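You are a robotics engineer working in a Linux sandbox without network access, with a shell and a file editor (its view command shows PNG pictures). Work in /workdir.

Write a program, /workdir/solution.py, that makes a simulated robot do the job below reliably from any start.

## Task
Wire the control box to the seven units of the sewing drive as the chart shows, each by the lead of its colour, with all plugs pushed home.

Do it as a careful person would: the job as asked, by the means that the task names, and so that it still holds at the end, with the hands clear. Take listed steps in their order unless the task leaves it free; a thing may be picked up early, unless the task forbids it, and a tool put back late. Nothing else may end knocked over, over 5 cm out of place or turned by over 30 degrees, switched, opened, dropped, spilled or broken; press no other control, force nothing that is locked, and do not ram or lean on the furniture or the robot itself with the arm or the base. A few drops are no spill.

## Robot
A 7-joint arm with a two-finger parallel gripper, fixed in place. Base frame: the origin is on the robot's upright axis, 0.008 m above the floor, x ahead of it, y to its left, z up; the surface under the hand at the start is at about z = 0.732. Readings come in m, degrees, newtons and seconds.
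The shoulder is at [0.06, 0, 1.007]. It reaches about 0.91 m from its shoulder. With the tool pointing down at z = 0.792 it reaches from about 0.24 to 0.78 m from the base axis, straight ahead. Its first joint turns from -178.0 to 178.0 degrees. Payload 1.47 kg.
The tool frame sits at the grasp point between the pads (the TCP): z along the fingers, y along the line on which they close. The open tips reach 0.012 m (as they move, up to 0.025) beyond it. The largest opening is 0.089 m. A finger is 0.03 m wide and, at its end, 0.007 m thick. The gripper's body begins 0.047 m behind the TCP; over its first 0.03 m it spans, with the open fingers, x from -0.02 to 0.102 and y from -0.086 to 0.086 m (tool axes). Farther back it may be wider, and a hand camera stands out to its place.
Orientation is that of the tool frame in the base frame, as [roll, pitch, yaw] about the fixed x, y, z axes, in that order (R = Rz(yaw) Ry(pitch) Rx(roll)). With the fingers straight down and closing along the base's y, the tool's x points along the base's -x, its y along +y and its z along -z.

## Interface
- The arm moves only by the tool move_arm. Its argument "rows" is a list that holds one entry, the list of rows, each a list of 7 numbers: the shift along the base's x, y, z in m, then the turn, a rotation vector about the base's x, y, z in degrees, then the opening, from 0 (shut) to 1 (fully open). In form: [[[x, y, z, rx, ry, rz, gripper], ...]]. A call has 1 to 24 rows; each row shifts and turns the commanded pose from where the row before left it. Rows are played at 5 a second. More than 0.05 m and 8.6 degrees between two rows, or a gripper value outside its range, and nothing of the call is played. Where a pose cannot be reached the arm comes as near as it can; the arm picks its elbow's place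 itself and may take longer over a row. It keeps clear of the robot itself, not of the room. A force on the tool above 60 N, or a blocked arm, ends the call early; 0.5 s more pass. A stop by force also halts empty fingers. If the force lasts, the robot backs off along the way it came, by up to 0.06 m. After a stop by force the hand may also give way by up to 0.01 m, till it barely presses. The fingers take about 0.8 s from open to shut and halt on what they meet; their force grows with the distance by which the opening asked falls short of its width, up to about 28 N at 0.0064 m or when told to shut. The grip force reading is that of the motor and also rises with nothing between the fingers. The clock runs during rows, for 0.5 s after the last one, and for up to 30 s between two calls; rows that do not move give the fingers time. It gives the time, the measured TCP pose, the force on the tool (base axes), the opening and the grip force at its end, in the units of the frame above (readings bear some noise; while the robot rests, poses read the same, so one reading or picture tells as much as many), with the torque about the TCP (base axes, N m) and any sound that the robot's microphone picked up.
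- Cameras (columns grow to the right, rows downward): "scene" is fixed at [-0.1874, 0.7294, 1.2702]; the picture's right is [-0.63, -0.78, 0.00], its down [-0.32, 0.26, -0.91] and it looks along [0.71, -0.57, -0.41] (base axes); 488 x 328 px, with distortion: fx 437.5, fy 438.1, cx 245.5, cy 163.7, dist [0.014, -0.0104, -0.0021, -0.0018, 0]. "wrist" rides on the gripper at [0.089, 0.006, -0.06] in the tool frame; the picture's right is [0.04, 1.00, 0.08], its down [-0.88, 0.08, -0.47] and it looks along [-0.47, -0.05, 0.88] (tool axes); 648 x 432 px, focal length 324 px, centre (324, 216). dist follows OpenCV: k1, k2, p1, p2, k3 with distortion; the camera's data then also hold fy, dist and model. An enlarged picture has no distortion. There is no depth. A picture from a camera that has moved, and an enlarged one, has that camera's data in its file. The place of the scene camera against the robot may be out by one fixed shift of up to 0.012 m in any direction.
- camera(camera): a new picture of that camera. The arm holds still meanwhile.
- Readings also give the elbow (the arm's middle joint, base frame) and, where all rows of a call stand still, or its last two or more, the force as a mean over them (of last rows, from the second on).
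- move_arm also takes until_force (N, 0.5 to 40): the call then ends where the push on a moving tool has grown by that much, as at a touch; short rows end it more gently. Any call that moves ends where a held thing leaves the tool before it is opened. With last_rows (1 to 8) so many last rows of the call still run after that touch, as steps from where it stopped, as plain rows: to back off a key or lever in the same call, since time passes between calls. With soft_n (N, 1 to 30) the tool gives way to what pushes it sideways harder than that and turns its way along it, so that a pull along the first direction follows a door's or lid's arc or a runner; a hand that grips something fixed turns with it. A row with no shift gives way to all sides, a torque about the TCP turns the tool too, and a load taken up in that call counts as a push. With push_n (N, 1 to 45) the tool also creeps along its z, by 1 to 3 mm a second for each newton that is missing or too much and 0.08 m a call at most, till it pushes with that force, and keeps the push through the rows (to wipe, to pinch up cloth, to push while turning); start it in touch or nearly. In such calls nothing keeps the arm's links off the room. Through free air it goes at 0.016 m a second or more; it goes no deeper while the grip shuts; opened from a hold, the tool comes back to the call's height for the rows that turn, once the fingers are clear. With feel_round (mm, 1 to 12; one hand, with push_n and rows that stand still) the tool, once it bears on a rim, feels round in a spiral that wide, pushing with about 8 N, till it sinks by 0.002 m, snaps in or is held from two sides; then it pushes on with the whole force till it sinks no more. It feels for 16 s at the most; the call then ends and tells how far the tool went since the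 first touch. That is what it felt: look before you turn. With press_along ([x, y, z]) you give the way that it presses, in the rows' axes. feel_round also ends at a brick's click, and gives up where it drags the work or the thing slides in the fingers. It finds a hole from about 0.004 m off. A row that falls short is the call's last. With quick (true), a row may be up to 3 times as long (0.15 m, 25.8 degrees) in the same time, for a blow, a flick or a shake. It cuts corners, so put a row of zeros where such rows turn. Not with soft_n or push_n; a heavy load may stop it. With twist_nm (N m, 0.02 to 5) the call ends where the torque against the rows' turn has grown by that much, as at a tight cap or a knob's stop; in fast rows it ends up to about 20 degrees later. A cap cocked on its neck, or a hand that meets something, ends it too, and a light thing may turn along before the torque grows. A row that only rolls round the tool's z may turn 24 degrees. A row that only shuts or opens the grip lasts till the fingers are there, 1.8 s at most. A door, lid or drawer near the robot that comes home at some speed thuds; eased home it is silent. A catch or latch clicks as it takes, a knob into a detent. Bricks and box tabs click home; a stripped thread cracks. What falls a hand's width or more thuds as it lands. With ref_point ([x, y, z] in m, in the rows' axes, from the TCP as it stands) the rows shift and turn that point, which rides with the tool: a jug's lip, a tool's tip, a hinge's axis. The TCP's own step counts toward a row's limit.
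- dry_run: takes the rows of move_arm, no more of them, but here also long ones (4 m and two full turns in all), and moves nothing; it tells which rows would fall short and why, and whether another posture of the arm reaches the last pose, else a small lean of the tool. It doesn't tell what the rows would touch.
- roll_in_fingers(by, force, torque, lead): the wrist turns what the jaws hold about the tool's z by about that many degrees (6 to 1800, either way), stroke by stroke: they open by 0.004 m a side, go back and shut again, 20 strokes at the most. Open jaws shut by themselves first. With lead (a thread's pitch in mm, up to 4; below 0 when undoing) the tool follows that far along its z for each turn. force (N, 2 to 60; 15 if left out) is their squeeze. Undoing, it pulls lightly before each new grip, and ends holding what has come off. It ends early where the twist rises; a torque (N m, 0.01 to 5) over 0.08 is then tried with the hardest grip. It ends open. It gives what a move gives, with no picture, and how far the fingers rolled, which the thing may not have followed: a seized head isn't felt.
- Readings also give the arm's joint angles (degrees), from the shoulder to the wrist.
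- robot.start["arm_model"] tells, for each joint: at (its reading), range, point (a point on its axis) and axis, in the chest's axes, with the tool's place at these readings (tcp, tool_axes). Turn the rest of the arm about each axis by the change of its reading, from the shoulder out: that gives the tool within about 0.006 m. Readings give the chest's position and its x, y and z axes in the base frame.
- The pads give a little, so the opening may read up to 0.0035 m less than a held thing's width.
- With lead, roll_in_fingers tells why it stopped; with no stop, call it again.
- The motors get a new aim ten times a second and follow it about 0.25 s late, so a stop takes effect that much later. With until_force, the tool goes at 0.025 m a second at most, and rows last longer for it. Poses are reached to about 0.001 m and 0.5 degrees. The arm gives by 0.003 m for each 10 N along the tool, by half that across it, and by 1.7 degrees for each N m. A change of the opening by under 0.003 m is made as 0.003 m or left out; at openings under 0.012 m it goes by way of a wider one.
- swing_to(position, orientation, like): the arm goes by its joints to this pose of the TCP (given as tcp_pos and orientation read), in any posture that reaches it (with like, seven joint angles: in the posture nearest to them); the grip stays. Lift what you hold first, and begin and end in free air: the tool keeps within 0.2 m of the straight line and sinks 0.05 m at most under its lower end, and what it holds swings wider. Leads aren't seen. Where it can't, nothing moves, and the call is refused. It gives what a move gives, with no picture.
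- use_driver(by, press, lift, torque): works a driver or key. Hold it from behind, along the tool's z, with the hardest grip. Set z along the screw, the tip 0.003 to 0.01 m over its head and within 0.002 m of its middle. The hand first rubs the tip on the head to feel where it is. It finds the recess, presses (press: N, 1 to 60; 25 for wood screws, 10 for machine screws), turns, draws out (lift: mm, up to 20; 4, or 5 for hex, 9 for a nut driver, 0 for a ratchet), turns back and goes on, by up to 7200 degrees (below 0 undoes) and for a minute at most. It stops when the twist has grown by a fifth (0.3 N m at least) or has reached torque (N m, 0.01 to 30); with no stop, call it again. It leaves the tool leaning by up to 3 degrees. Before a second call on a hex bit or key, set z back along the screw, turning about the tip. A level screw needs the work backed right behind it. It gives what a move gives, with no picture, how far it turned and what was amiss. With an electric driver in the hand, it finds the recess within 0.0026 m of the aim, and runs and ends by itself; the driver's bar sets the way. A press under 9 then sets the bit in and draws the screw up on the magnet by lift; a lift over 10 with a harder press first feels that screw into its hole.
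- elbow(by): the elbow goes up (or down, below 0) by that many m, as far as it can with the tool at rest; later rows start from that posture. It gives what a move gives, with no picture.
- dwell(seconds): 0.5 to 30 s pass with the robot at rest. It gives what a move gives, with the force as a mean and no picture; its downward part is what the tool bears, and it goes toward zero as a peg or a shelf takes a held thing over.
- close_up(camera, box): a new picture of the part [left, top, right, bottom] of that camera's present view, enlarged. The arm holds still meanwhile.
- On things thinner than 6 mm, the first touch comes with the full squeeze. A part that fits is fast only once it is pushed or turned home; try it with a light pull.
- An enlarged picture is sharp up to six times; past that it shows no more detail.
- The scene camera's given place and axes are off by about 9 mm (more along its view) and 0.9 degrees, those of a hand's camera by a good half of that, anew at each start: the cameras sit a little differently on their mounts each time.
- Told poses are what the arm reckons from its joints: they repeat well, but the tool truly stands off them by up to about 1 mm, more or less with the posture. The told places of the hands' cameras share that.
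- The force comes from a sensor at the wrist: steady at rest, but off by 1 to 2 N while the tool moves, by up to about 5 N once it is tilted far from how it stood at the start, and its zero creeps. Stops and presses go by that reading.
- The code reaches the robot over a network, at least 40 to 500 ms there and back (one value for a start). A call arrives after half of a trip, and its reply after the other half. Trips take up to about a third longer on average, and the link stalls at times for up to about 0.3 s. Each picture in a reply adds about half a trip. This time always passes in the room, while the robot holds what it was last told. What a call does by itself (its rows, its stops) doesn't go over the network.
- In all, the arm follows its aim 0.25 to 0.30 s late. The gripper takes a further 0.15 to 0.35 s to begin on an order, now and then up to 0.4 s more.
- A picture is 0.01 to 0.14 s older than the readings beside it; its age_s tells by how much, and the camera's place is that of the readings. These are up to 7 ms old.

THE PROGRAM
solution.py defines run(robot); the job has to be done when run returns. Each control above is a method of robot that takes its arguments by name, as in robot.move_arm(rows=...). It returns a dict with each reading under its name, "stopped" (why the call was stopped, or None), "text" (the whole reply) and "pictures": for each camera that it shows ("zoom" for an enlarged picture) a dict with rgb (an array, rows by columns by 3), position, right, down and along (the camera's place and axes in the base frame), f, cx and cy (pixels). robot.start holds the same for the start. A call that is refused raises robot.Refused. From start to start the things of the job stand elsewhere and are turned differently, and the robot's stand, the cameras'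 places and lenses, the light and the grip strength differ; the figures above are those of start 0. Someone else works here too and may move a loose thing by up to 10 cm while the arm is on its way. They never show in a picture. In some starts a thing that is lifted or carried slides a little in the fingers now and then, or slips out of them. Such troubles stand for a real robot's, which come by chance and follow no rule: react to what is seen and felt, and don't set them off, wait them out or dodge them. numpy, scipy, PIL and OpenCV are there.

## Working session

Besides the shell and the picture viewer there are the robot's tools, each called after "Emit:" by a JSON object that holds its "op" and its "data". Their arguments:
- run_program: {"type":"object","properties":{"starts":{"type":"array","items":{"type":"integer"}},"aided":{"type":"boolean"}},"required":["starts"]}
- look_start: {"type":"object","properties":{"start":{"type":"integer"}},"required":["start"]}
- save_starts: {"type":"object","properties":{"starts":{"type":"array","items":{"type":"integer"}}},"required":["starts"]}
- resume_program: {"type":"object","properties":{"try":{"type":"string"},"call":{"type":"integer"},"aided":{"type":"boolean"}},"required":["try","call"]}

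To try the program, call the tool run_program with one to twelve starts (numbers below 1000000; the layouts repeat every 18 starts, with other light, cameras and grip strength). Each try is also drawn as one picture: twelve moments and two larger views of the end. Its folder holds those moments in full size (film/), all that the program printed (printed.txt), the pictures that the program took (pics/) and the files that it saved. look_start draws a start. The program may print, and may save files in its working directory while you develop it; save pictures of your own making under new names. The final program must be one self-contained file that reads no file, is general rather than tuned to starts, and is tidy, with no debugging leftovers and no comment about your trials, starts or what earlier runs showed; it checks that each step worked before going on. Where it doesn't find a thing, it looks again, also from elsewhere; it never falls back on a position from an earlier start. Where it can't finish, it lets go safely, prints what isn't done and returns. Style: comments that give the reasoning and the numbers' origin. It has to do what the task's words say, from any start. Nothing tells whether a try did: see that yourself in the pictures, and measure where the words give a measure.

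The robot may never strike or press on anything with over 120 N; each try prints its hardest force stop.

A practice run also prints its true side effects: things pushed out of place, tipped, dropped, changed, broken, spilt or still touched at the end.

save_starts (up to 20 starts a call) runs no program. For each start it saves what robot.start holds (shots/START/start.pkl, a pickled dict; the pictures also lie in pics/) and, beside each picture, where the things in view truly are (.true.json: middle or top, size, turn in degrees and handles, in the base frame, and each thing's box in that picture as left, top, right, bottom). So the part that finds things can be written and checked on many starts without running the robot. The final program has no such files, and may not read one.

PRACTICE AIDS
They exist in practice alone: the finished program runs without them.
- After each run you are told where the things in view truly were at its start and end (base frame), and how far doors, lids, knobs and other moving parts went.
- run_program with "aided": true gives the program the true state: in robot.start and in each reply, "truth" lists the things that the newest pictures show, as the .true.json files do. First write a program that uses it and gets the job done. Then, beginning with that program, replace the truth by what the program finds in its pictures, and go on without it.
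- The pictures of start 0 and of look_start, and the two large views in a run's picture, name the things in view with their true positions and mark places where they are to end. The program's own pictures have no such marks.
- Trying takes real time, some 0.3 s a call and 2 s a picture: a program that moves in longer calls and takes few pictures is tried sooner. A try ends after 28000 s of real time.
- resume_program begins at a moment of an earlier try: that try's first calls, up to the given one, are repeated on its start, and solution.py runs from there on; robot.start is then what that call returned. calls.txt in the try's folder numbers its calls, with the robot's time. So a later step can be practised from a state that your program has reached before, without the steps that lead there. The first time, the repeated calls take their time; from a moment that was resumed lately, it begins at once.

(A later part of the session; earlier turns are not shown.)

```bash
cd /workdir && cat src/z_dev.py build.sh fin sq lg t50.py; ./lg 045_start114 220 | grep -n -i -E "by body|by cord|HELD|CARRY|close|=====|plan" | tail -60
```

```text
def log(*a):  # DEV
    with open("log.txt", "a") as f:  # DEV
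        print(*[np.round(x, 4).tolist() if isinstance(x, np.ndarray) else round(float(x), 4) if isinstance(x, float) else x for x in a], file=f)  # DEV
def trace(tag, r, options=""):  # DEV
    skip = ('stopped', 'text', 'time', 'tcp_pos', 'orientation', 'contact_force', 'moment', 'grip_width', 'finger_force', 'joint angles', 'elbow', 'chest position', 'chest axes', 'truth', 'pictures', 'arm_model', "joints allow a turn about the tool's z of", 'mean force')  # DEV
    log("   ", tag, r['time'], r['tcp_pos'], r['orientation'], 'F', r['contact_force'], 'M', r['moment'], 'w', r['grip_width'], [round(a) for a in r['joint angles']], options or "", (r['stopped'] or '')[:50], {k: v for k, v in r.items() if k not in skip and not k.startswith('stopped')} or "")  # DEV
def dump(name, x):  # DEV
    import pickle, types  # DEV
    def conv(o):  # DEV
        if isinstance(o, (list, tuple)): return [conv(a) for a in o]  # DEV
        if isinstance(o, dict): return {k: conv(a) for k, a in o.items()}  # DEV
        if hasattr(o, "__dict__"): return {"__c": type(o).__name__, **{k: conv(a) for k, a in o.__dict__.items() if k not in ("arm", "robot")}}  # DEV
        return o  # DEV
    x = conv(x)  # DEV
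    pickle.dump(x, open(name + ".pkl", "wb"))  # DEV
#!/bin/sh
cd /workdir && cat src/*.py > solution.py && python -m pyflakes solution.py 2>/dev/null; python -c "import ast;ast.parse(open('/workdir/solution.py').read())"
#!/bin/bash
for d in runs/$1_start*; do echo -n "${d#runs/} $(cat $d/printed.txt | tr '\n' ' ' | cut -c1-300): "; grep -E "^seated" $d/log.txt | tail -18 | python3 -c "
import sys,re
d={}
for l in sys.stdin:
    m=re.match(r'(seated\w*) (.*?) (\[.*)',l); f=eval(m.group(3)); d[m.group(2)]=(m.group(1),max(f))
print(sum(v[0]=='seated' for v in d.values()),'seated, least score',min(v[1][0] for v in d.values()),'most gap',-min(v[1][1] for v in d.values()))
"; done
#!/bin/bash
for d in /workdir/runs/$1*; do k=$(basename $d); echo "-- $k"; /workdir/lg $k | grep 'STAND\|^=====\|^rolled\|^take\|^by \|^RESULT\|^close\|CAUGHT\|SNAG\|UNSEAT\|RESEAT\|REAR\|HELD\|CARRY' | sed -E 's/^close [a-z]+ \[\]/blind/; s/^close [a-z]+ \[\(.*, ([0-9.]+), ([0-9]+)\)\]/c\2/; s/^by ([a-z]+).*/\1/; s/^plan.*/plan/; s/^RESULT.* (True|False)/=\1/; s/^=====.*/|/; s/^take.*width 0\.?0?([0-9]*) wanted.*/w\1/; s/^(rolled [-0-9]+).*/\1/' | paste -sd' '; done
#!/bin/sh
grep -v '^    \|^stock\|^seated\|^truth\|^profile\|^adjust\|^box\|^circle\|^held' /workdir/runs/$1/log.txt | cut -c1-${2:-140}
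exec(open('dev.py').read())
import types
def mkjob(r,t,start=0):
    f=min(glob.glob(f'runs/{r}/stock*.pkl'),key=lambda f:abs(int(f[-10:-4])-float(t)))
    views,bench,pal,S=undump(f)
    robot=types.SimpleNamespace(start=pickle.load(open(f'shots/{start}/start.pkl','rb')))
    job=Job(robot);job.bench,job.palette=bench,pal
    for n,p,c,k,fl in S:
        s=Socket(n,p,c,k,np.sign((p-job.arm.shoulder)@bench.left));s.filled=fl;job.sockets.append(s)
    for a,b in zip(job.sockets[::2],job.sockets[1::2]): a.mate,b.mate=b,a
    job.check_seated=lambda *a:None
    job.relocate=lambda *a:True
    job.take_stock(views)
    return job
if __name__=='__main__':
    job=mkjob('044_start78',916,6)
    plug,socket=job.choose()
    print(socket.name,socket.colour)
    job.move_by_cord(plug,socket);job.move_by_body(plug,socket)
82:close yellow [([0.3781, 0.2076, 0.006], 79, 0.93, 0)]
83:plan 7 False (7, 0, 0) 0
87:===== 953.9 the unit for port 7 purple
88:close purple [([-0.3836, 0.2074, 0.006], -92, 1.0, 0)]
89:plan 10 False (10, 0, 0) 0
93:===== 1018.5 port 7 purple
94:close purple [([0.0325, 0.1735, 0.006], 118, 1.0, 0)]
95:plan 7 False (7, 0, 70) 0
99:close purple [([0.0308, 0.1685, 0.006], 118, 1.0, 0)]
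100:by body 46.0 11 0.014 [-0.0312, 0.216, 0.006] 20.0 0.0199
102:HELD FAST 0.0144
103:close purple [([0.0185, 0.177, 0.006], 121, 0.95, 0)]
104:plan 7 False (7, 0, 63) 0
107:CARRY HIGH 0.014 [-0.8, 3.5, -0.4]
108:CARRY FAILED 0.014 stopped in row 5: the force on the tool changed by as much as was asked; the commanded pose now lies on the row's line, as far along as the tool got
110:===== 1141.5 port 7 purple
111:close purple [([-0.0105, 0.1199, 0.006], 68, 0.78, 0)]
112:by cord [-0.2857, 0.1668, 0.0022] [-0.0377, -0.0466, 0.0] [-0.0597, 0.1391, 0.006] 11.4135 0.0052 0.0156
114:close purple []
115:close purple []
116:close purple [([-0.0301, 0.1203, 0.006], 65, 1.0, 0)]
117:plan 7 False (7, 0, 218) 1
121:close purple [([-0.0298, 0.1194, 0.006], 59, 1.0, 0)]
122:by body 208.0 188 0.008 [-0.0226, 0.2016, 0.006] 40.0 0.0227
126:close purple [([-0.0277, 0.1209, 0.006], 59, 1.0, 0)]
127:plan 7 False (7, 0, 238) 0
128:by body 203 203 0.0 [-0.0218, 0.2031, 0.006] 40.0 0.0226
131:close purple [([-0.0277, 0.116, 0.006], 61, 1.0, 0)]
132:plan 7 False (7, 0, 253) 0
133:by cord [-0.2715, 0.1715, 0.0022] [-0.179, -0.0189, 0.0] [-0.1965, 0.1655, 0.006] 2.9989 0.008 0.0138
137:close purple [([-0.1996, 0.2014, 0.006], 78, 0.8, 90)]
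138:by body 94.0 54 -0.016 [-0.1458, 0.2881, 0.006] -160.0 0.1681
140:close purple [([-0.1468, 0.2733, 0.006], -22, 1.0, 0)]
141:===== 1346.0 port 7 purple
142:close purple [([-0.1471, 0.2754, 0.006], -23, 0.91, 20)]
143:plan 7 False (7, 0, 0) 0
149:===== 1553.8 port 7 purple
150:close purple [([-0.118, 0.065, 0.006], -60, 0.84, 20)]
151:plan 7 False (7, 0, 0) 0
153:close purple [([-0.1197, 0.066, 0.006], -60, 0.86, 20)]
154:by body 0 0 0.0 [-0.0376, 0.224, 0.006] 160.0 0.1744
156:close purple [([-0.0578, 0.2116, 0.006], 34, 1.0, 0)]
157:plan 7 False (7, 0, 0) 0
159:close purple [([-0.061, 0.2109, 0.006], 30, 0.9, 20)]
163:close purple [([-0.0655, 0.2004, 0.006], 22, 0.94, 20)]
164:plan 7 False (7, 0, 0) 0
167:===== 1781.0 port 7 purple
168:close purple [([-0.1006, 0.1105, 0.006], -5, 0.91, 20)]
169:plan 7 False (7, 0, 48) 0
171:close purple [([-0.1023, 0.11, 0.006], -13, 0.91, 20)]
172:by cord [-0.3121, 0.1568, 0.0022] [-0.0325, -0.0731, 0.0] [-0.1155, 0.1405, 0.006] 38.8077 0.1143 0.0144
176:close purple [([-0.1023, 0.1106, 0.006], -15, 0.92, 20)]
177:plan 7 False (7, 0, 15) 0
181:===== 1894.6 port 7 purple
182:close purple [([-0.0958, 0.1106, 0.006], -2, 0.85, 20)]
183:plan 7 False (7, 0, 48) 0
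185:close purple [([-0.0986, 0.1114, 0.006], -10, 0.91, 20)]
186:by body 0 0 0.0 [-0.0232, 0.2053, 0.006] 100.0 0.1878
188:close purple [([-0.045, 0.1927, 0.006], 36, 1.0, 0)]
189:plan 7 False (7, 0, 0) 0
```

```bash
cd /workdir && grep -n -A14 "^by cord \[-0.2715" runs/045_start114/log.txt | cut -c1-200 | head -5; grep -n -B6 -A16 "^by body 94.0" runs/045_start114/log.txt | cut -c1-200; cat src/e_leads.py
```

```text
1177:by cord [-0.2715, 0.1715, 0.0022] [-0.179, -0.0189, 0.0] [-0.1965, 0.1655, 0.006] 2.9989 0.008 0.0138
1178-    mv 1267.6 [0.589, 0.0967, 0.8413] [179.8, 0.1, 131.8] F [-0.1, -0.3, 0.2] M [0.07, -0.02, 0.01] w 0.0148 [7, 21, 3, 111, -2, 48, -120]   
1179-    mv 1268.6 [0.5887, 0.0972, 0.8106] [-180.0, 0.0, 131.8] F [-0.3, -0.1, 0.3] M [0.04, -0.05, 0.02] w 0.0148 [7, 24, 3, 112, -2, 44, -120]   
1180-    mv 1271.3 [0.5888, 0.0969, 0.77] [179.9, -0.1, 131.8] F [-0.4, -0.3, 1.6] M [0.09, -0.03, 0.02] w 0.0148 [9, 29, 2, 113, -1, 38, -121] {'until_force': 3} stopped in row 3: the force on the to
1181-spread 0.004
1198-    mv 1299.9 [0.7164, -0.0306, 0.771] [179.9, -0.2, 134.8] F [-0.4, -0.6, 0.2] M [0.1, -0.05, 0.01] w 0.002 [-4, 50, 2, 76, -1, 54, -137] {'until_force': 3}  
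1199-    mv 1301.5 [0.7165, -0.0306, 0.7711] [179.9, -0.2, 134.8] F [-0.1, -0.6, 0.2] M [0.12, -0.02, 0.01] w 0.0188 [-4, 50, 2, 76, -1, 54, -137]   
1200-    mv 1303.5 [0.7166, -0.0309, 0.8012] [179.8, -0.2, 134.8] F [-0.4, -0.1, -0.1] M [0.04, -0.06, 0.01] w 0.0188 [-4, 47, 2, 75, -2, 58, -137] {'until_force': 5}  
1201-    mv 1307.2 [0.716, -0.0306, 0.8761] [-179.9, 0.2, 134.8] F [-0.1, -0.2, -0.2] M [0.05, -0.02, 0.0] w 0.0188 [-3, 42, 0, 71, 0, 66, -137] {'until_force': 5}  
1202-    mv 1309.2 [0.5652, 0.1306, 0.8753] [180.0, 0.3, 123.9] F [0.1, 0.2, 0.4] M [-0.01, 0.02, 0.02] w 0.0188 [11, 16, 4, 113, -2, 51, -108]   
1203-close purple [([-0.1996, 0.2014, 0.006], 78, 0.8, 90)]
1204:by body 94.0 54 -0.016 [-0.1458, 0.2881, 0.006] -160.0 0.1681
1205-    mv 1311.1 [0.5271, 0.1206, 0.8411] [180.0, -0.2, 117.2] F [-0.2, -0.5, 0.2] M [0.11, -0.02, 0.0] w 0.0188 [11, 12, 3, 124, -1, 44, -102]   
1206-    mv 1312.2 [0.5282, 0.1194, 0.8108] [180.0, -0.2, 117.3] F [-0.2, -0.1, 0.3] M [0.04, -0.02, 0.01] w 0.0188 [11, 16, 3, 125, -1, 39, -102]   
1207-    mv 1314.5 [0.5278, 0.1198, 0.7706] [180.0, -0.2, 117.3] F [-0.2, -0.1, 0.0] M [0.03, -0.03, 0.02] w 0.0188 [11, 21, 3, 126, -2, 33, -102] {'until_force': 3}  
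1208-    mv 1316.0 [0.5277, 0.1198, 0.7707] [-180.0, -0.2, 116.8] F [-0.2, 0.0, 0.1] M [0.02, -0.05, 0.02] w 0.014 [11, 21, 3, 126, -2, 33, -101]   
1209-take 0 0 0.0045 height 0.0046 width 0.014 wanted 0.0112
1210-    mv 1318.8 [0.5277, 0.1197, 0.8207] [-180.0, -0.2, 116.8] F [0.0, -0.1, 0.1] M [0.03, 0.0, 0.01] w 0.014 [11, 15, 4, 125, -1, 41, -102] {'until_force': 10}  
1211-    mv 1324.2 [0.413, 0.1313, 0.8189] [179.9, 0.0, -36.1] F [-0.1, 0.1, -0.1] M [0.01, -0.06, 0.03] w 0.014 [22, -2, -2, 147, 0, 35, 57] {'until_force': 10}  
1212-    mv 1325.2 [0.4081, 0.1313, 0.8188] [179.9, 0.0, -42.9] F [-0.1, -0.2, 0.2] M [0.05, -0.06, 0.01] w 0.014 [22, -3, -1, 148, 0, 35, 64] {'until_force': 10}  
1213-    mv 1327.8 [0.4071, 0.1315, 0.7714] [179.9, 0.0, -42.9] F [-0.1, 0.0, 0.6] M [0.04, -0.06, 0.03] w 0.014 [22, 5, -1, 149, 0, 26, 64] {'until_force': 3}  
1214-    mv 1329.5 [0.4083, 0.1319, 0.7715] [179.9, 0.0, -42.9] F [-0.2, -0.1, 0.1] M [0.03, -0.06, 0.03] w 0.0224 [22, 5, -1, 149, 0, 26, 64]   
1215-    mv 1331.4 [0.4083, 0.1314, 0.8015] [179.9, 0.0, -42.9] F [-0.2, -0.3, 0.3] M [0.06, -0.03, 0.01] w 0.022 [22, 0, -1, 149, 0, 32, 64] {'until_force': 5}  
1216-    mv 1335.2 [0.4076, 0.1314, 0.8764] [179.9, 0.0, -42.9] F [-0.2, -0.4, 0.3] M [0.08, -0.04, 0.01] w 0.022 [26, -11, -5, 145, -1, 46, 65] {'until_force': 5}  
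1217-    mv 1336.2 [0.394, 0.1445, 0.8764] [179.9, 0.0, -42.9] F [-0.3, -0.5, -0.2] M [0.1, -0.05, 0.02] w 0.0192 [27, -13, -4, 146, -1, 46, 67]   
1218-close purple [([-0.1468, 0.2733, 0.006], -22, 1.0, 0)]
1219-    mv 1337.7 [0.3936, 0.1439, 0.9018] [179.9, 0.0, -42.9] F [-0.2, -0.3, -0.1] M [0.07, -0.03, 0.01] w 0.0192 [27, -16, -3, 144, -1, 51, 67]   
1220-    mv 1340.9 [0.5742, 0.048, 1.0072] [179.9, -29.3, 4.7] F [-0.9, -0.3, -0.1] M [0.07, -0.13, 0.04] w 0.0888 [25, -11, -19, 133, -8, 28, 7]   


# The plugs as close pictures measure them. The body: length, width and height.
BODIES = {"flat": (0.0255, 0.0142, 0.0115), "jack": (0.028, 0.0114, 0.0114), "barrel": (0.028, 0.0114, 0.0114)}
# The pin: length, width and height, then the width and height of its tip, to which it tapers over the length NOSE.
PINS = {"flat": (0.0126, 0.0114, 0.0072, 0.0103, 0.003), "jack": (0.0131, 0.0033, 0.0033, 0.002, 0.002), "barrel": (0.0087, 0.0052, 0.0052, 0.0031, 0.0031)}
NOSE = 0.0021


class Plug:
    """A plug that lies loose: the middle of its body, and the bearing that its pin points to.

    A twist in the cord can hold a flat plug rolled on to a corner or on to its narrow side.
    """

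    def __init__(self, colour, kind, size, roll=0):
        self.colour, self.kind, self.size, self.roll = colour, kind, size, roll
        self.length, self.width, self.height = size * np.abs(turn((1, 0, 0), roll)) @ BODIES[kind]
        self.pin = size * PINS[kind][0]

    def at(self, middle, pointing, score=0.0):
        plug = Plug(self.colour, self.kind, self.size, self.roll)
        plug.middle, plug.pointing, plug.score = middle, pointing, score
        plug.ahead, plug.across = heading(pointing), heading(pointing + 90)
        plug.shoulder = middle + plug.ahead * 0.014 * self.size
        return plug

    def laid_flat(self):
        return Plug(self.colour, self.kind, self.size).at(self.middle, self.pointing, self.score)


class Palette:
    """What the colours look like in this room."""

    def __init__(self, bench, views):
        self.hues, self.grey = dict(HUES), 0.0
        tints = [self.tint(view, bench)[0] for view in views]
        face = bench.at(np.linspace(-0.1, 0.1, 30)[None], 0, np.array([[0.015], [0.025]]))
        samples = np.concatenate([view.sample(face, np.dstack([t.real, t.imag]))[view.shows(face, 2)] for view, t in zip(views, tints)])
        self.grey = complex(*np.median(samples, 0))
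        vivid = np.concatenate([t[(np.abs(t) > 0.55) & self.tint(view, bench)[2]] for view, t in zip(views, tints)])
        hues = np.degrees(np.angle(vivid))
        for _ in range(4):
            nearest = self.nearest(hues)
            for k, (name, hue) in enumerate(self.hues.items()):
                if np.sum(nearest == k) > 50:
                    self.hues[name] = hue + float(np.median(wrap(hues[nearest == k] - hue)))

    def nearest(self, hues):
        table = np.abs(wrap(np.arange(360.0)[:, None] - list(self.hues.values()))).argmin(1)
        return table[np.round(hues).astype(int) % 360]

    @staticmethod
    def tint(view, bench):
        """Saturation and hue as one complex number, the picture divided by the bench's colour, and where the bench is."""
        pixels = np.stack(np.meshgrid(*(np.arange(n) + 0.5 for n in view.size)), -1)
        left, out, _ = np.moveaxis(bench.locate(view.on_plane(pixels, bench.origin)), -1, 0)
        rgb = cv2.GaussianBlur(view.rgb.astype(np.float32), (0, 0), 0.7) + 1.0
        top = (out > 0) & (out < bench.depth) & (np.abs(left) < 0.6) & (view.ray(pixels)[..., 2] < 0)
        usual = np.percentile(rgb[top].max(1), 70) if top.any() else 255.0
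        top &= rgb.max(2) > 0.4 * usual   # the fingers are black
        scaled = rgb / (np.median(rgb[top], 0) if top.any() else usual)
        hue, saturation, value = np.moveaxis(cv2.cvtColor(scaled.astype(np.float32), cv2.COLOR_RGB2HSV), -1, 0)
        return (saturation * np.clip(value / 0.15 - 1.6, 0, 1) * np.exp(1j * np.radians(hue))).astype(np.complex64), scaled, top


class Scene:
    """A picture of the bench, sorted into one map for each lead's colour."""

    def __init__(self, view, bench, palette):
        self.view, self.bench = view, bench
        self.scale = view.f / np.linalg.norm(view.on_plane(view.size / 2, bench.origin) - view.place)   # pixels a metre
        tint, scaled, self.top = palette.tint(view, bench)
        # Gloss, metal and the grey housings all lie between the bench's colour and grey.
        paler = np.clip((tint * np.conj(palette.grey)).real / max(abs(palette.grey) ** 2, 1e-6), 0, 1) * palette.grey
        vivid = np.clip((np.abs(tint - paler) - 0.13) / 0.22, 0, 1).astype(np.float32)
        nearest = palette.nearest(np.degrees(np.angle(tint)))
        self.maps = {name: vivid * (nearest == k) for k, name in enumerate(palette.hues)}
        self.vivid = vivid
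        self.hidden = cv2.dilate(cv2.morphologyEx((scaled.max(2) < 0.36).astype(np.float32), cv2.MORPH_OPEN, disc(0.004 * self.scale)), disc(2))
        # White stands out best in blue. It is judged against the bench close by, which has glare and shadows.
        light = np.log(scaled[..., 2]).astype(np.float32)
        bare = cv2.erode((self.top & (vivid < 0.2)).astype(np.float32), disc(2))
        small, weight = (cv2.resize(image, None, fx=500 / self.scale, fy=500 / self.scale, interpolation=cv2.INTER_AREA) for image in (light * bare, bare))
        round_about = cv2.GaussianBlur(small, (0, 0), 8) / (cv2.GaussianBlur(weight, (0, 0), 8) + 1e-4)
        ground = cv2.medianBlur(np.clip((small + (1 - weight) * round_about) * 100 + 150, 0, 255).astype(np.uint8), 21)
        ground = cv2.resize(cv2.GaussianBlur(ground.astype(np.float32), (0, 0), 2), tuple(view.size)) / 100 - 1.5
        self.maps["white"] = np.clip((light - ground) / 0.2, -0.6, 2.0) * (1 - vivid) * (1 - self.hidden)

    def fit(self, plug, turns, alongs, asides, gap=0.0008, overlaid=False):
        """The plug, turned and shifted by those of the given amounts that lay its outline best on the edges of its colour.

        With `overlaid`, other leads within the outline are taken to lie over it.
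        """
        colour, kind, middle, length, width, height = plug.colour, plug.kind, plug.middle, plug.length, plug.width, plug.height
        pointings, along, aside = (a.ravel() for a in np.meshgrid(plug.pointing + np.array(turns), alongs, asides, indexing="ij"))
        ahead = heading(pointings)
        across = np.cross(UP, ahead)
        middles = middle + along[:, None] * ahead + aside[:, None] * across
        # Seen aslant, the body covers more of the bench.
        slant = (middle - self.view.place) / (self.view.place - middle)[2]
        half_length = length / 2 + 0.4 * height * np.abs(ahead @ slant)
        square = kind == "flat" and plug.roll % 90 == 0
        half_width = width / 2 + height / 2 * np.abs(across @ slant) if square else width / 2 * np.hypot(1, across @ slant)
        # Outline points: shares of the half length and width, metres to add to them, the outward normal.
        outline = [(x, y, 0, 0, 0, y) for x in np.linspace(-0.8, 0.8, 6) for y in (-1, 1)]
        outline += [(x, y * 0.75, 0, 0, x, 0) for x in (-1, 1, 1) for y in (-1, 1)]
        outline += [(-1, 0, -back, y * half, 0, y) for back, half in ((0.003, 0.0034), (0.007, 0.0028), (0.012, 0.0023)) for y in (-1, 1)]
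        x, y, more_x, more_y, normal_x, normal_y = np.array(outline).T
        x, y = x * half_length[:, None] + more_x, y * half_width[:, None] + more_y
        gap = max(gap, 1.3 / self.scale)
        own = self.maps[colour]
        within = np.maximum(own, self.vivid) if overlaid else own
        inner, outer = (self.view.sample(middles[:, None] + (x + way * gap * normal_x)[..., None] * ahead[:, None]
                                         + (y + way * gap * normal_y)[..., None] * across[:, None], image) for way, image in ((-1, within), (1, own)))
        steps = 1.25 * (inner - outer) / np.sqrt(0.56 + (inner - outer) ** 2)
        # A cord can match one flank, but not both.
        scores = steps.mean(1) - 0.4 * np.abs(steps[:, 0:12:2].mean(1) - steps[:, 1:12:2].mean(1))
        if colour == "white":
            scores -= self.view.sample(middles[:, None] + np.linspace(-0.01, 0.01, 5)[:, None] * ahead[:, None], self.vivid).mean(1)
        best = scores.argmax()
        return plug.at(middles[best], float(pointings[best]), float(scores[best]))

    def cord_at(self, hole):
        """Whether a cord lies where a plug's shoulder would pinch it. A white one is at least half again as light as the face."""
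        aside, up = np.meshgrid(*[np.arange(-0.016, 0.0161, 0.001)] * 2)
        patch = hole - self.bench.inward * CORD / 2 + aside[..., None] * self.bench.left + up[..., None] * UP
        light = self.view.sample(patch).min(2)
        cord = (self.view.sample(patch, self.vivid) > 0.5) | (light > 1.35 * np.median(light))
        return np.sum(cord & (np.hypot(aside, up) < 0.0085)) > 5

    def plugs(self, colour, kind):
        """The plugs of a colour that lie on the bench, the plainest first."""
        # Blurred by 3.5 mm, a body keeps nine tenths of its colour and a cord less than half.
        blurred = cv2.GaussianBlur(np.minimum(self.maps[colour], 1.0), (0, 0), 0.0035 * self.scale)
        if colour == "white":   # in glare it is no lighter than the bench, only lighter than its own shadow
            blurred = 1.2 * blurred - cv2.GaussianBlur(blurred, (0, 0), 0.005 * self.scale) + 0.42 - self.vivid
        peaks = (blurred == cv2.dilate(blurred, np.ones((int(0.008 * self.scale) | 1,) * 2))) & (blurred > 0.5)
        rows, columns = np.nonzero(peaks)
        places = self.view.on_plane(np.stack([columns, rows], 1) + 0.5, self.bench.at(0, 0, 0.006))
        left, out, _ = self.bench.locate(places).T
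        usable = np.flatnonzero((out > 0) & (out < self.bench.depth + 0.012) & (np.abs(left) < 0.62))
        found, tried = [], []
        for k in usable[np.argsort(-blurred[rows, columns][usable])]:
            if len(tried) < 40 and all(np.linalg.norm(places[k] - other) > 0.008 for other in tried):
                tried.append(places[k])
                for roll in (0, 20, 90) if kind == "flat" else (0,):
                    plug = Plug(colour, kind, self.bench.size, roll).at(places[k], 0.0)
                    plug = self.fit(plug, np.arange(0, 360, 10), np.linspace(-0.009, 0.009, 7), np.linspace(-0.002, 0.002, 5), 0.0016)
                    if plug.score > 0.25:
                        steps = np.linspace(-1, 1, 5)
                        plug = self.fit(plug, np.concatenate([6 * steps, 180 + 6 * steps]), np.linspace(-0.007, 0.007, 15), 0.001 * steps, 0.001)
                        found.append(self.fit(plug, 2 * steps, 0.0007 * steps, 0.0004 * steps))
        kept = []
        for plug in sorted(found, key=lambda plug: -plug.score):
            spine = plug.middle + np.linspace(-0.022, 0.018, 12)[None, :, None] * plug.ahead
            whole = self.view.shows(spine, 0.006 * self.scale).all() and self.view.sample(spine, self.hidden).max() < 0.5
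            if whole and all(np.linalg.norm(plug.middle - other.middle) > 0.016 for other in kept):
                kept.append(plug)
        return kept


class Layout:
    """Where the leads lie: a map of the bench for each colour, at a millimetre a pixel."""

    HALF = 0.65

    def __init__(self, bench):
        self.bench = bench
        self.grid = bench.at(np.arange(-self.HALF, self.HALF, 0.001)[None], np.arange(0.0, bench.depth + 0.01, 0.001)[:, None], 0.003)
        self.maps = {colour: np.zeros(self.grid.shape[:2], np.float32) for colour in (*HUES, "white")}
        self.detail, self.bodies = np.zeros(self.grid.shape[:2]), {}

    def add(self, scene, newer=False):
        view = scene.view
        detail = view.shows(self.grid, 3) * (view.sample(self.grid, scene.hidden) < 0.5) / np.linalg.norm(self.grid - view.place, axis=2)
        better = detail > (0 if newer else self.detail)
        self.detail[better] = detail[better]
        for colour, layer in self.maps.items():
            seen = view.sample(self.grid, scene.maps[colour].astype(np.float32))
            if colour == "white":   # a white cord has darker bench on both sides, a patch of glare has not
                seen = 1.5 * cv2.morphologyEx(cv2.GaussianBlur(seen, (0, 0), 0.8), cv2.MORPH_TOPHAT, disc(8)) - 0.45
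                seen -= cv2.dilate(view.sample(self.grid, scene.vivid), disc(2))
            seen[int(self.bench.depth * 1000) - 2:] = 0   # the floor
            layer[better] = np.clip(seen, 0, 1)[better]
            # The thick parts are plugs. Their pins have no colour, so each is lengthened by a pin at both ends.
            self.bodies[colour] = cv2.morphologyEx((layer > 0.5).astype(np.uint8), cv2.MORPH_OPEN, disc(4))
            for contour in cv2.findContours(self.bodies[colour], cv2.RETR_EXTERNAL, cv2.CHAIN_APPROX_SIMPLE)[0]:
                centre, sides, angle = cv2.minAreaRect(contour)
                if max(sides) > 18:
                    corners = cv2.boxPoints((centre, [side + 22 if side == max(sides) else side / 2 for side in sides], angle))
                    cv2.fillConvexPoly(self.bodies[colour], corners.round().astype(np.int32), 1)

    def cells(self, points):
        left, out, _ = np.moveaxis(self.bench.locate(points), -1, 0)
        return (np.clip(np.round(out * 1000), 0, self.grid.shape[0] - 1).astype(int),
                np.clip(np.round((left + self.HALF) * 1000), 0, self.grid.shape[1] - 1).astype(int))

    def taken(self, but=None):
        """Where anything lies, but for the lead of one colour."""
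        return (sum(layer for colour, layer in self.maps.items() if colour != but) > 0.5).astype(np.uint8)

    def room(self, but=None):
        """The distance from each place to the nearest lead."""
        return cv2.distanceTransform(1 - cv2.morphologyEx(self.taken(but), cv2.MORPH_OPEN, np.ones((2, 2))), cv2.DIST_L2, 3) * 0.001

    def far_end(self, colour, start):
        """Where a lead is last seen, going along it from near `start`, and its bearing there. None if it is not seen."""
        seen = cv2.morphologyEx((self.maps[colour] > 0.5).astype(np.uint8), cv2.MORPH_OPEN, np.ones((2, 2)))
        _, pieces = cv2.connectedComponents(seen)
        points = self.grid[::2, ::2][((seen > 0) & (np.bincount(pieces.ravel())[pieces] > 60))[::2, ::2]]
        if len(points) < 40:
            return None
        # Jumps of up to 7 cm bridge other leads that lie along it, but cost more than keeping to the cord.
        gaps = np.linalg.norm(points[:, None] - points, axis=2)
        ways = dijkstra(gaps ** 1.2 * (gaps < 0.07), indices=np.linalg.norm(points - start, axis=1).argmin())
        end = points[np.where(np.isfinite(ways), ways, 0).argmax()]
        return end, bearing(end - points[np.linalg.norm(points - end, axis=1) < 0.03].mean(0))

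    def follow(self, plug, starts=(180,)):
        """Points 5 mm apart along a plug's cord, each with its bearing toward the plug and whether it is seen.

        Many paths grow side by side. They gain on the cord, lose on the bare bench and in bends, and pass free under other leads.
        """
        own, other = (cv2.GaussianBlur(layer.astype(np.float32), (0, 0), 1.2) for layer in (self.maps[plug.colour], self.taken(plug.colour)))
        gain = np.maximum(1.5 * own, 0.5 * np.maximum(other, self.detail == 0)) - 0.5
        gain[0] = -0.1   # this row stands for all that is behind the faces
        paths = (plug.middle - plug.ahead * (plug.length / 2 + 0.008)) * np.ones((len(starts), 1, 1))
        ways, totals, turns = plug.pointing + np.array(starts), np.zeros(len(starts)), np.arange(-32, 33, 8)
        best_total, best = 0.0, paths[0]
        for _ in range(80):
            parents = np.repeat(np.arange(len(ways)), len(turns))
            ways = (ways[:, None] + turns).ravel()
            ends = paths[parents, -1] + 0.005 * heading(ways)
            totals = (totals[:, None] - 0.6 * (turns / 32) ** 2).ravel() + gain[self.cells(ends)]
            order = np.argsort(-totals)
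            _, distinct = np.unique(np.round(np.column_stack([ends[:, :2] / 0.003, ways / 16]))[order], axis=0, return_index=True)
            kept = order[np.sort(distinct)[:200]]
            paths, ways, totals = np.concatenate([paths[parents[kept]], ends[kept, None]], 1), ways[kept], totals[kept]
            if totals[0] > best_total:
                best_total, best = totals[0], paths[0]
        if len(best) < 8 and len(starts) == 1:   # the cord may be folded back beside the plug
            return self.follow(plug, (80, -80))
        return [(best[k], bearing(best[max(k - 2, 0)] - best[k + 2]), own[self.cells(best[k])] > 0.4) for k in range(1, len(best) - 2)]
```

```bash
cd /workdir && cat src/c_marks.py src/d_survey.py
```

```text
def darkness(rgb, radius):
    """How much darker each pixel is than the surface round it (0 to 1), for marks up to that radius."""
    grey = cv2.GaussianBlur(rgb.astype(np.float32).mean(2), (0, 0), 0.7)
    surface = cv2.morphologyEx(grey, cv2.MORPH_CLOSE, disc(radius))
    return 1.0 - grey / np.maximum(surface, 1.0)


def dark_marks(view, distance):
    """Print and holes seen from about that distance: their middle pixels and their areas in pixels."""
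    scale = view.f / distance
    dark = darkness(view.rgb, max(4, 0.009 * scale))
    count, labels, stats, _ = cv2.connectedComponentsWithStats((dark > 0.22).astype(np.uint8))
    middles, areas = [], []
    for i in range(1, count):
        x, y, w, h, area = stats[i]
        if area < 4 or max(w, h) > 0.034 * scale or min(x, y) < 2 or x + w > view.size[0] - 2 or y + h > view.size[1] - 2:
            continue
        patch = np.where(labels[y:y + h, x:x + w] == i, dark[y:y + h, x:x + w], 0.0)
        depth = np.percentile(patch[patch > 0], 90)
        if depth > 0.3:
            # The edge lies where half the mark's own darkness is reached, whatever the blur.
            cover = np.clip(2.0 * patch / depth - 0.5, 0.0, 1.0)
            row, column = ndimage.center_of_mass(cover)
            middles.append((x + column + 0.5, y + row + 0.5))
            areas.append(cover.sum())
    return np.array(middles).reshape(-1, 2), np.array(areas)


def rows_of_seven(view, pixels, height):
    """Rows of seven evenly spaced marks that run across the robot's view, each from left to right.

    The box bears three such rows: its sockets, the digits over them and the digits on its top. A level
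    row stays even on whatever level plane it is cast, so the height need only be roughly right.
    """
    usable = np.flatnonzero(view.ray(pixels)[:, 2] < -0.2)
    points = view.on_plane(pixels[usable], UP * height)[:, :2]
    gaps = np.linalg.norm(points[:, None] - points[None], axis=2)
    rows = []
    for i, j in zip(*np.nonzero((gaps > 6 * 0.026) & (gaps < 6 * 0.044))):
        span, middle = points[j] - points[i], (points[i] + points[j]) / 2
        if abs(wrap(bearing(span) - bearing(middle) + 90)) > 45:
            continue
        length = gaps[i, j]
        along = (points - points[i]) @ span / length
        aside = np.abs((points - points[i]) @ np.array([-span[1], span[0]]) / length)
        members = np.flatnonzero((aside < 0.004) & (along > -0.02) & (along < length + 0.02))
        if len(members) == 7:
            members = members[np.argsort(along[members])]
            if np.abs(along[members] - np.linspace(0, length, 7)).max() < 0.003:
                rows.append(usable[members])
    return rows



# The leads' hues in a picture that is divided by a pale surface's colour, which takes out the colour cast.
HUES = {"red": 0.0, "orange": 24.0, "yellow": 52.0, "green": 140.0, "blue": 225.0, "purple": 257.0}


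def chart_rows(view, bench):
    """The chart's lines from top to bottom: the lead's colour and a picture of the unit's name. None if unclear."""
    # The chart stands 0.2 m behind the faces and leans back by 30 degrees. It is redrawn at 0.8 mm a pixel.
    down = -(bench.inward * 0.5 + UP * 0.866)
    x, y = np.arange(-0.26, 0.26, 0.0008), np.arange(-0.2, 0.16, 0.0008)
    grid = bench.at(0, -0.2, 0.13) - x[None, :, None] * bench.left + y[:, None, None] * down
    sheet = view.sample(grid) * view.shows(grid)[..., None]
    paper = np.percentile(sheet[150:330, 200:450], 70, axis=(0, 1))
    hue, saturation, value = np.moveaxis(cv2.cvtColor((sheet / paper).astype(np.float32), cv2.COLOR_RGB2HSV), -1, 0)
    count, labels, stats, middles = cv2.connectedComponentsWithStats(((saturation > 0.4) & (value > 0.22)).astype(np.uint8))
    bars = [i for i in range(1, count) if 70 < stats[i, 2] < 170 and 6 < stats[i, 3] < 26 and stats[i, 4] > 0.6 * stats[i, 2] * stats[i, 3]]
    bars = sorted((i for i in bars if abs(middles[i, 0] - np.median(middles[bars, 0])) < 15), key=lambda i: middles[i, 1])
    if len(bars) != len(HUES):
        return None
    seen = np.array([np.angle(np.exp(1j * np.radians(hue[labels == i])).mean(), deg=True) for i in bars])
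    names = [list(HUES)[k] for k in linear_sum_assignment(wrap(seen[:, None] - list(HUES.values())) ** 2)[1]]
    levels = list(middles[bars, 1])
    pitch = np.median(np.diff(levels))
    ink = darkness(sheet, 7)
    ink /= np.percentile(ink[int(levels[0]):int(levels[-1]), int(middles[bars[0], 0]) + 90:][:, :200], 98)
    start, length = int(np.median(stats[bars, 0] + stats[bars, 2])), int(np.median(stats[bars, 2]))

    def strip(level, first, last):
        return ink[max(0, int(level - 0.36 * pitch + 0.5)):int(level + 0.36 * pitch + 1.5), first:last]

    # The white bar is only outlined. It is in a gap between the others or, failing that, next to them.
    gap = int(np.argmax(np.diff(levels)))
    if levels[gap + 1] - levels[gap] > 1.6 * pitch:
        line, level = gap + 1, (levels[gap] + levels[gap + 1]) / 2
    elif (strip(levels[-1] + pitch, start, start + length) > 0.4).mean() > 0.05:
        line, level = len(levels), levels[-1] + pitch
    else:
        line, level = 0, levels[0] - pitch
    names.insert(line, "white")
    levels.insert(line, level)
    rows = []
    for name, level in zip(names, levels):
        # Right of the bar stand two words, the colour's and the unit's.
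        text = strip(level, start + 3, start + int(2.5 * length))
        words = ndimage.find_objects(ndimage.label(ndimage.binary_dilation((text > 0.4).sum(0) > 1, iterations=7))[0])
        if len(words) < 2:
            return None
        word = text[:, words[1][0]]
        inked = np.flatnonzero((word > 0.4).sum(1) > 4)
        if len(inked) < 8 or word.shape[1] < 40:
            return None
        rows.append((name, word[inked[0]:inked[-1] + 1, 6:-6]))
    return rows


def likeness(word, label):
    """How well a word from the chart matches the print on a label (up to 1), at whatever size."""
    best = 0.0
    for width in np.arange(0.45, 0.95, 0.015) * label.shape[1]:
        for stretch in (0.85, 1.0, 1.15):
            size = int(width), int(width * stretch * word.shape[0] / word.shape[1])
            if size[1] <= label.shape[0] - 6:
                template = np.pad(cv2.resize(word, size, interpolation=cv2.INTER_AREA), ((3, 3), (0, 0)))
                match = cv2.matchTemplate(label, cv2.GaussianBlur(template, (0, 0), 0.8), cv2.TM_CCOEFF_NORMED)
                middle = match.shape[1] // 2   # a label is centred over its socket
                best = max(best, float(match[:, max(0, middle - 4):middle + 5].max()))
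    return best

class Trouble(Exception):
    """Something that the job cannot go on without was not found."""


class Socket:
    def __init__(self, name, place, colour, kind, outward):
        self.name, self.place, self.colour, self.kind = name, place, colour, kind
        self.outward = outward   # 1 to the left of the arm's shoulder, -1 to its right
        self.mate, self.filled, self.half_in = None, False, None
        self.empty = False   # felt to be so: a plug on the bench below can look as if it were half in
        self.misses = self.waits = 0   # attempts that failed, in all and since any socket was last filled
        # How often its plug was found not home, on its narrow side, and with a cord under the fingers.
        self.doubts = self.turns = self.stumbles = 0


class Bench:
    """The row of sockets. Bench coordinates run from port 4: to the left, out from the faces, up from the top."""

    def __init__(self, ports, others=()):
        ends = others if len(others) > 1 else ports
        self.left = unit((ends[0] - ends[-1]) * (1, 1, 0))
        self.inward = np.cross(self.left, UP)
        self.facing = bearing(self.inward)
        # Housings and plugs vary in size together. Their measures are given for ports 34.4 mm apart.
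        self.size = float(np.clip(np.linalg.norm(ports[0] - ports[-1]) / (6 * 0.0344), 0.93, 1.07))
        self.socket_height = 0.0435 * self.size
        self.origin = ports.mean(0) - UP * self.socket_height
        self.basis = np.stack([self.left, -self.inward, UP])
        self.depth = 0.25   # out to the front edge, till that has been seen
        self.plugged = []   # how far to the left the sockets are that have a plug in

    def at(self, *where):
        return self.origin + np.stack(np.broadcast_arrays(*where), -1) @ self.basis

    def locate(self, points):
        return (points - self.origin) @ self.basis.T

    def find_edge(self, views):
        """The front edge is the one change of colour that runs the whole length of the bench. A median wipes out the cords."""
        out = np.arange(0.2, 0.5, 0.001)
        grid = self.at(np.arange(-0.4, 0.4, 0.004)[None], out[:, None], 0)
        steps = []
        for view in views:
            picture, shown = np.log(ndimage.median_filter(view.sample(grid), (31, 1, 1)) + 8.0), view.shows(grid, 3)
            steps.append(np.ma.array(np.linalg.norm(picture[4:] - picture[:-4], axis=2), mask=~(shown[4:] & shown[:-4])))
        steps = np.ma.hstack(steps)
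        self.depth = float(out[2 + np.argmax(np.ma.median(steps, axis=1).filled(0) * (steps.count(1) > 100))])


class Survey:
    """Finds the box and the units, and measures how the hand's camera really sits on its mount."""

    def __init__(self, arm):
        self.arm = arm
        # The faces are seen with the camera on the robot's side of the hand, which is the wrist's limit
        # either way round. The survey starts near the nearer limit and ends near the other.
        self.way = 1 if arm.side > bearing(arm.place) else -1
        self.shots, self.charts = [], []
        self.bench = self.landmarks = self.wiring = None

    def shoot(self, target, distance, twist, pitch, zoom):
        self.arm.aim_camera(target, distance, twist, pitch)
        view = self.arm.look(target, zoom)
        view.marks, view.areas = dark_marks(view, np.linalg.norm(target - view.place))
        view.pairs = np.zeros(0, int), np.zeros(0, int)
        self.shots.append(view)
        return view

    def find_box_roughly(self):
        view, first = self.arm.first_view, bearing(self.arm.place)
        height = 0.81   # of the digits, on a bench about 0.735 high
        for step in (0, 35, -35, 70, -70, 18, -18, 52, -52, None):
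            marks, _ = dark_marks(view, 0.38)
            rows = rows_of_seven(view, marks, height)
            if rows:
                row = np.mean([view.on_plane(marks[r], UP * height) for r in rows], 0)
                self.bench = Bench(row - UP * 0.025)
                return
            if step is not None:
                self.arm.aim_camera(heading(first + step) * 0.64 + UP * 0.78, 0.42, self.way * 160, 40)
                view = self.arm.look()
        raise Trouble("the control box was not found")

    def face_box(self, way, wanted):
        """Pictures that show the sockets and both rows of digits. Far and near ones together give the scale."""
        for distance, twist, pitch in ((0.36, 160, 45), (0.24, 160, 48), (0.3, 145, 40), (0.27, 165, 52), (0.38, 140, 50), (0.32, 165, 38)):
            middle = self.bench.at(0, 0, 0.06)
            view = self.shoot(middle, distance, way * twist, pitch, distance / 0.22)
            rows = rows_of_seven(view, view.marks, middle[2])
            rows.sort(key=lambda row: -self.bench.locate(view.on_plane(view.marks[row], middle))[:, 1].mean())
            log("box rows", len(rows))  # DEV
            if len(rows) == 3:
                view.pairs = np.arange(21), np.concatenate(rows)
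                if self.landmarks is None:
                    # First guess: the three rows at their usual heights over the bench.
                    self.landmarks = np.vstack([view.on_plane(view.marks[row], self.bench.at(0, 0, up)) for row, up in zip(rows, (0.043, 0.067, 0.081))])
                    self.bench = Bench(self.landmarks[:7])
                wanted -= 1
                if wanted == 0:
                    return
        raise Trouble("the control box's ports were not made out")

    def circle_box(self):
        """Look at the box's top with the hand turned all ways: the mount's error turns with it, the box does not."""
        top, wanted = self.landmarks[17], 3
        for twist, distance in ((70, 0.28), (0, 0.17), (-70, 0.28), (-45, 0.3), (0, 0.24), (45, 0.3)):
            view = self.shoot(top + heading(bearing(top) + self.way * twist) * abs(twist) * 4e-4, distance, self.way * twist, None, 1.05)
            rows = rows_of_seven(view, view.marks, top[2])
            misses = [np.linalg.norm(view.on_plane(view.marks[row], top).mean(0) - top) for row in rows]
            log("circle", np.array(misses))  # DEV
            if min(misses, default=1.0) < 0.045:
                view.pairs = np.arange(14, 21), rows[np.argmin(misses)]
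                wanted -= 1
                if wanted == 0:
                    return
        raise Trouble("the camera could not be checked against the control box")

    def pair_by_place(self, gate):
        for view in self.shots:
            miss = np.linalg.norm(view.pixel(self.landmarks)[:, None] - view.marks[None], axis=2)
            reach = gate * view.f / np.linalg.norm(self.landmarks - view.place, axis=1)
            on_top = (np.arange(len(self.landmarks)) // 7) == 2
            faced = (self.bench.locate(view.place)[1] > 0.05) | on_top
            near = np.flatnonzero(faced & (miss.min(1, initial=1e9) < reach))
            view.pairs = near, np.array([miss[k].argmin() for k in near], int)

    def adjust(self, top=None):
        """Fit the mount's error and the landmarks to all pictures, and to the bench's height once that is felt."""
        def misfit(x):
            points, parts = x[6:].reshape(-1, 3), []
            for view in self.shots:
                seen, marks = points[view.pairs[0]], view.marks[view.pairs[1]]
                parts.append((view.correct(x[:6]).pixel(seen) - marks) / view.f * np.linalg.norm(seen - view.place, axis=1)[:, None])
            # All sockets stand in one level line, to about half a millimetre.
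            sockets = self.bench.locate(np.vstack([points[:7], points[21:]]))
            _, out, up = (sockets - sockets.mean(0)).T
            line = np.concatenate([up, out - np.polyval(np.polyfit(sockets[:, 0], out, 1), sockets[:, 0])])
            if top is not None:
                line = np.append(line, 4 * (points[:7, 2].mean() - top - self.bench.socket_height))
            # Errors in units of the arm's own scatter, 0.2 mm, and weak ties to the values so far.
            return np.concatenate([np.vstack(parts).ravel() / 2e-4, line / 3e-4, x[:6] / 0.01, (points - self.landmarks).ravel() / 0.03])

        fit = least_squares(misfit, np.concatenate([self.arm.fix, self.landmarks.ravel()]), x_scale=1e-3, ftol=1e-5)
        fit = least_squares(misfit, fit.x, loss="soft_l1", x_scale=1e-3, ftol=1e-5)
        self.arm.fix, self.landmarks = fit.x[:6], fit.x[6:].reshape(-1, 3)
        log("adjust", [len(v.pairs[0]) for v in self.shots], self.arm.fix * 1e3, float(np.sqrt(np.mean(fit.fun ** 2))))  # DEV
        for view in self.shots + self.charts:
            view.correct(self.arm.fix)
        self.bench = Bench(self.landmarks[:7], self.landmarks[21:])

    def face_area(self, view, index, place):
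        """The true area of a mark on a front face."""
        ray = view.ray(view.marks[index])
        return view.areas[index] * (np.linalg.norm(place - view.place) / view.f) ** 2 * (ray @ view.axes[:, 2]) ** 3 / abs(ray @ self.bench.inward)

    def unit_holes(self):
        """Marks beside the box that two pictures both put at the sockets' height and in the line of the faces."""
        level = self.landmarks[:7].mean(0)
        found = []
        for view in self.shots:
            places = view.on_plane(view.marks, level)
            left, out, _ = self.bench.locate(places).T
            frontal = view.ray(view.marks) @ self.bench.inward > 0.4
            for k in np.flatnonzero(frontal & (np.abs(out) < 0.008) & (np.abs(left) > 0.14) & (np.abs(left) < 0.6)):
                if 7e-6 < self.face_area(view, k, places[k]) < 170e-6:
                    found.append((view, places[k]))
        holes = []
        for view, place in found:
            same = [p for v, p in found if np.linalg.norm(p - place) < 0.0018]
            if len(same) >= 2:
                holes.append((len(same), np.mean(same, 0)))
        kept = []
        for _, place in sorted(holes, key=lambda hole: -hole[0]):
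            if all(np.linalg.norm(place - other) > 0.04 for other in kept):
                kept.append(place)
        return sorted(kept, key=lambda place: -self.bench.locate(place)[0])

    def shoot_units(self, way, pitch=46, farther=0.0):
        """Two pictures of the units on one side of the box (1 for the left, -1 for the right)."""
        for left, distance, zoom, more in ((0.27, 0.33, 1.35, -4), (0.31, 0.25, 1.05, 4)):
            target = self.bench.at(way * (left + farther), 0, 0.045)
            # The camera's tilt, turned sideways, makes up for the angle between the arm and the faces.
            aslant = np.clip(way * wrap(bearing(target) - self.bench.facing), 15, 45)
            self.shoot(target, distance, way * (180 - aslant), pitch + more, zoom)

    def shoot_chart(self, way, distance=0.42, pitch=52):
        middle = self.bench.at(0, -0.2, 0.15)
        self.arm.aim_camera(middle, distance, way * 160, pitch)
        self.charts.append(self.arm.look(middle, distance / 0.3))

    def sightings(self, place):
        """The pictures that show a mark at this place on a front face, the most telling first."""
        seen = []
        for view in self.shots:
            miss = np.linalg.norm(view.marks - view.pixel(place), axis=1)
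            detail = view.f / np.linalg.norm(place - view.place)
            square_on = unit(place - view.place) @ self.bench.inward
            if square_on > 0.4 and miss.min(initial=1e9) < 0.001 * detail:
                seen.append((detail * square_on, view, self.face_area(view, miss.argmin(), place)))
        return sorted(seen, key=lambda s: -s[0])

    def hole_area(self, place):
        return float(np.median([area for _, _, area in self.sightings(place)[:3]] or [np.nan]))

    def label(self, place):
        """The print over a socket, square on, at half a millimetre a pixel. None if no picture has all of it."""
        grid = place - np.arange(-0.032, 0.032, 0.0005)[None, :, None] * self.bench.left + np.arange(0.034, 0.009, -0.0005)[:, None, None] * UP
        return next((darkness(view.sample(grid), 5) for _, view, _ in self.sightings(place) if view.shows(grid).all()), None)

    def read_chart(self):
        """For each port, its lead's colour and the landmark of its unit's socket. None unless the reading is sure."""
        labels = {k: self.label(self.landmarks[k]) for k in range(21, len(self.landmarks))}
        units = [k for k, label in labels.items() if label is not None]
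        for chart in self.charts[::-1] if len(units) >= 7 else ():
            rows = chart_rows(chart, self.bench)
            if rows:
                alike = np.array([[likeness(word, labels[k]) for k in units] for _, word in rows])
                lines, picks = linear_sum_assignment(-alike)
                log("chart", [name for name, _ in rows], picks, alike[lines, picks].round(2))  # DEV
                # The same word scores about 0.9 and another one under 0.7. Six sure names leave the seventh.
                if np.sum(alike[lines, picks] > 0.75) >= (6 if len(units) == 7 else 7):
                    return [(colour, units[pick]) for (colour, _), pick in zip(rows, picks)]
        return None

    def run(self):
        self.find_box_roughly()
        self.face_box(self.way, 2)
        self.shoot_chart(self.way)
        self.shoot_units(self.way)
        self.circle_box()
        self.face_box(-self.way, 1)
        self.shoot_units(-self.way)
        self.adjust()
        self.pair_by_place(0.0025)
        self.adjust()
        for again in ((40, 0.06, 0.45), (52, -0.04, 0.38), (44, 0.12, 0.42), None):
            self.landmarks = np.vstack([self.landmarks[:21], *self.unit_holes()])
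            self.pair_by_place(0.0015)
            self.adjust()
            self.wiring = self.read_chart()
            if self.wiring:
                dump("survey", (self.shots, self.charts, self.landmarks, self.bench))  # DEV
                return
            if again:
                pitch, farther, distance = again
                for way in (self.way, -self.way):
                    self.shoot_units(way, pitch, farther)
                    self.shoot_chart(way, distance, pitch + 8)
        raise Trouble("the chart could not be matched with the units' labels")

    def sockets(self):
        """The fourteen sockets, two by two."""
        sockets = []
        for port, (colour, other) in enumerate(self.wiring):
            # The three kinds of hole measure about 14, 29 and 115 square millimetres.
            area = np.nanmean([self.hole_area(self.landmarks[k]) for k in (port, other)])
            kind = "jack" if area < 21e-6 else "barrel" if area < 58e-6 else "flat"
            for name, place in ((f"port {port + 1}", self.landmarks[port]), (f"the unit for port {port + 1}", self.landmarks[other])):
                sockets.append(Socket(name, place, colour, kind, np.sign((place - self.arm.shoulder) @ self.bench.left)))
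            sockets[-1].mate, sockets[-2].mate = sockets[-2:]
        return sockets
```

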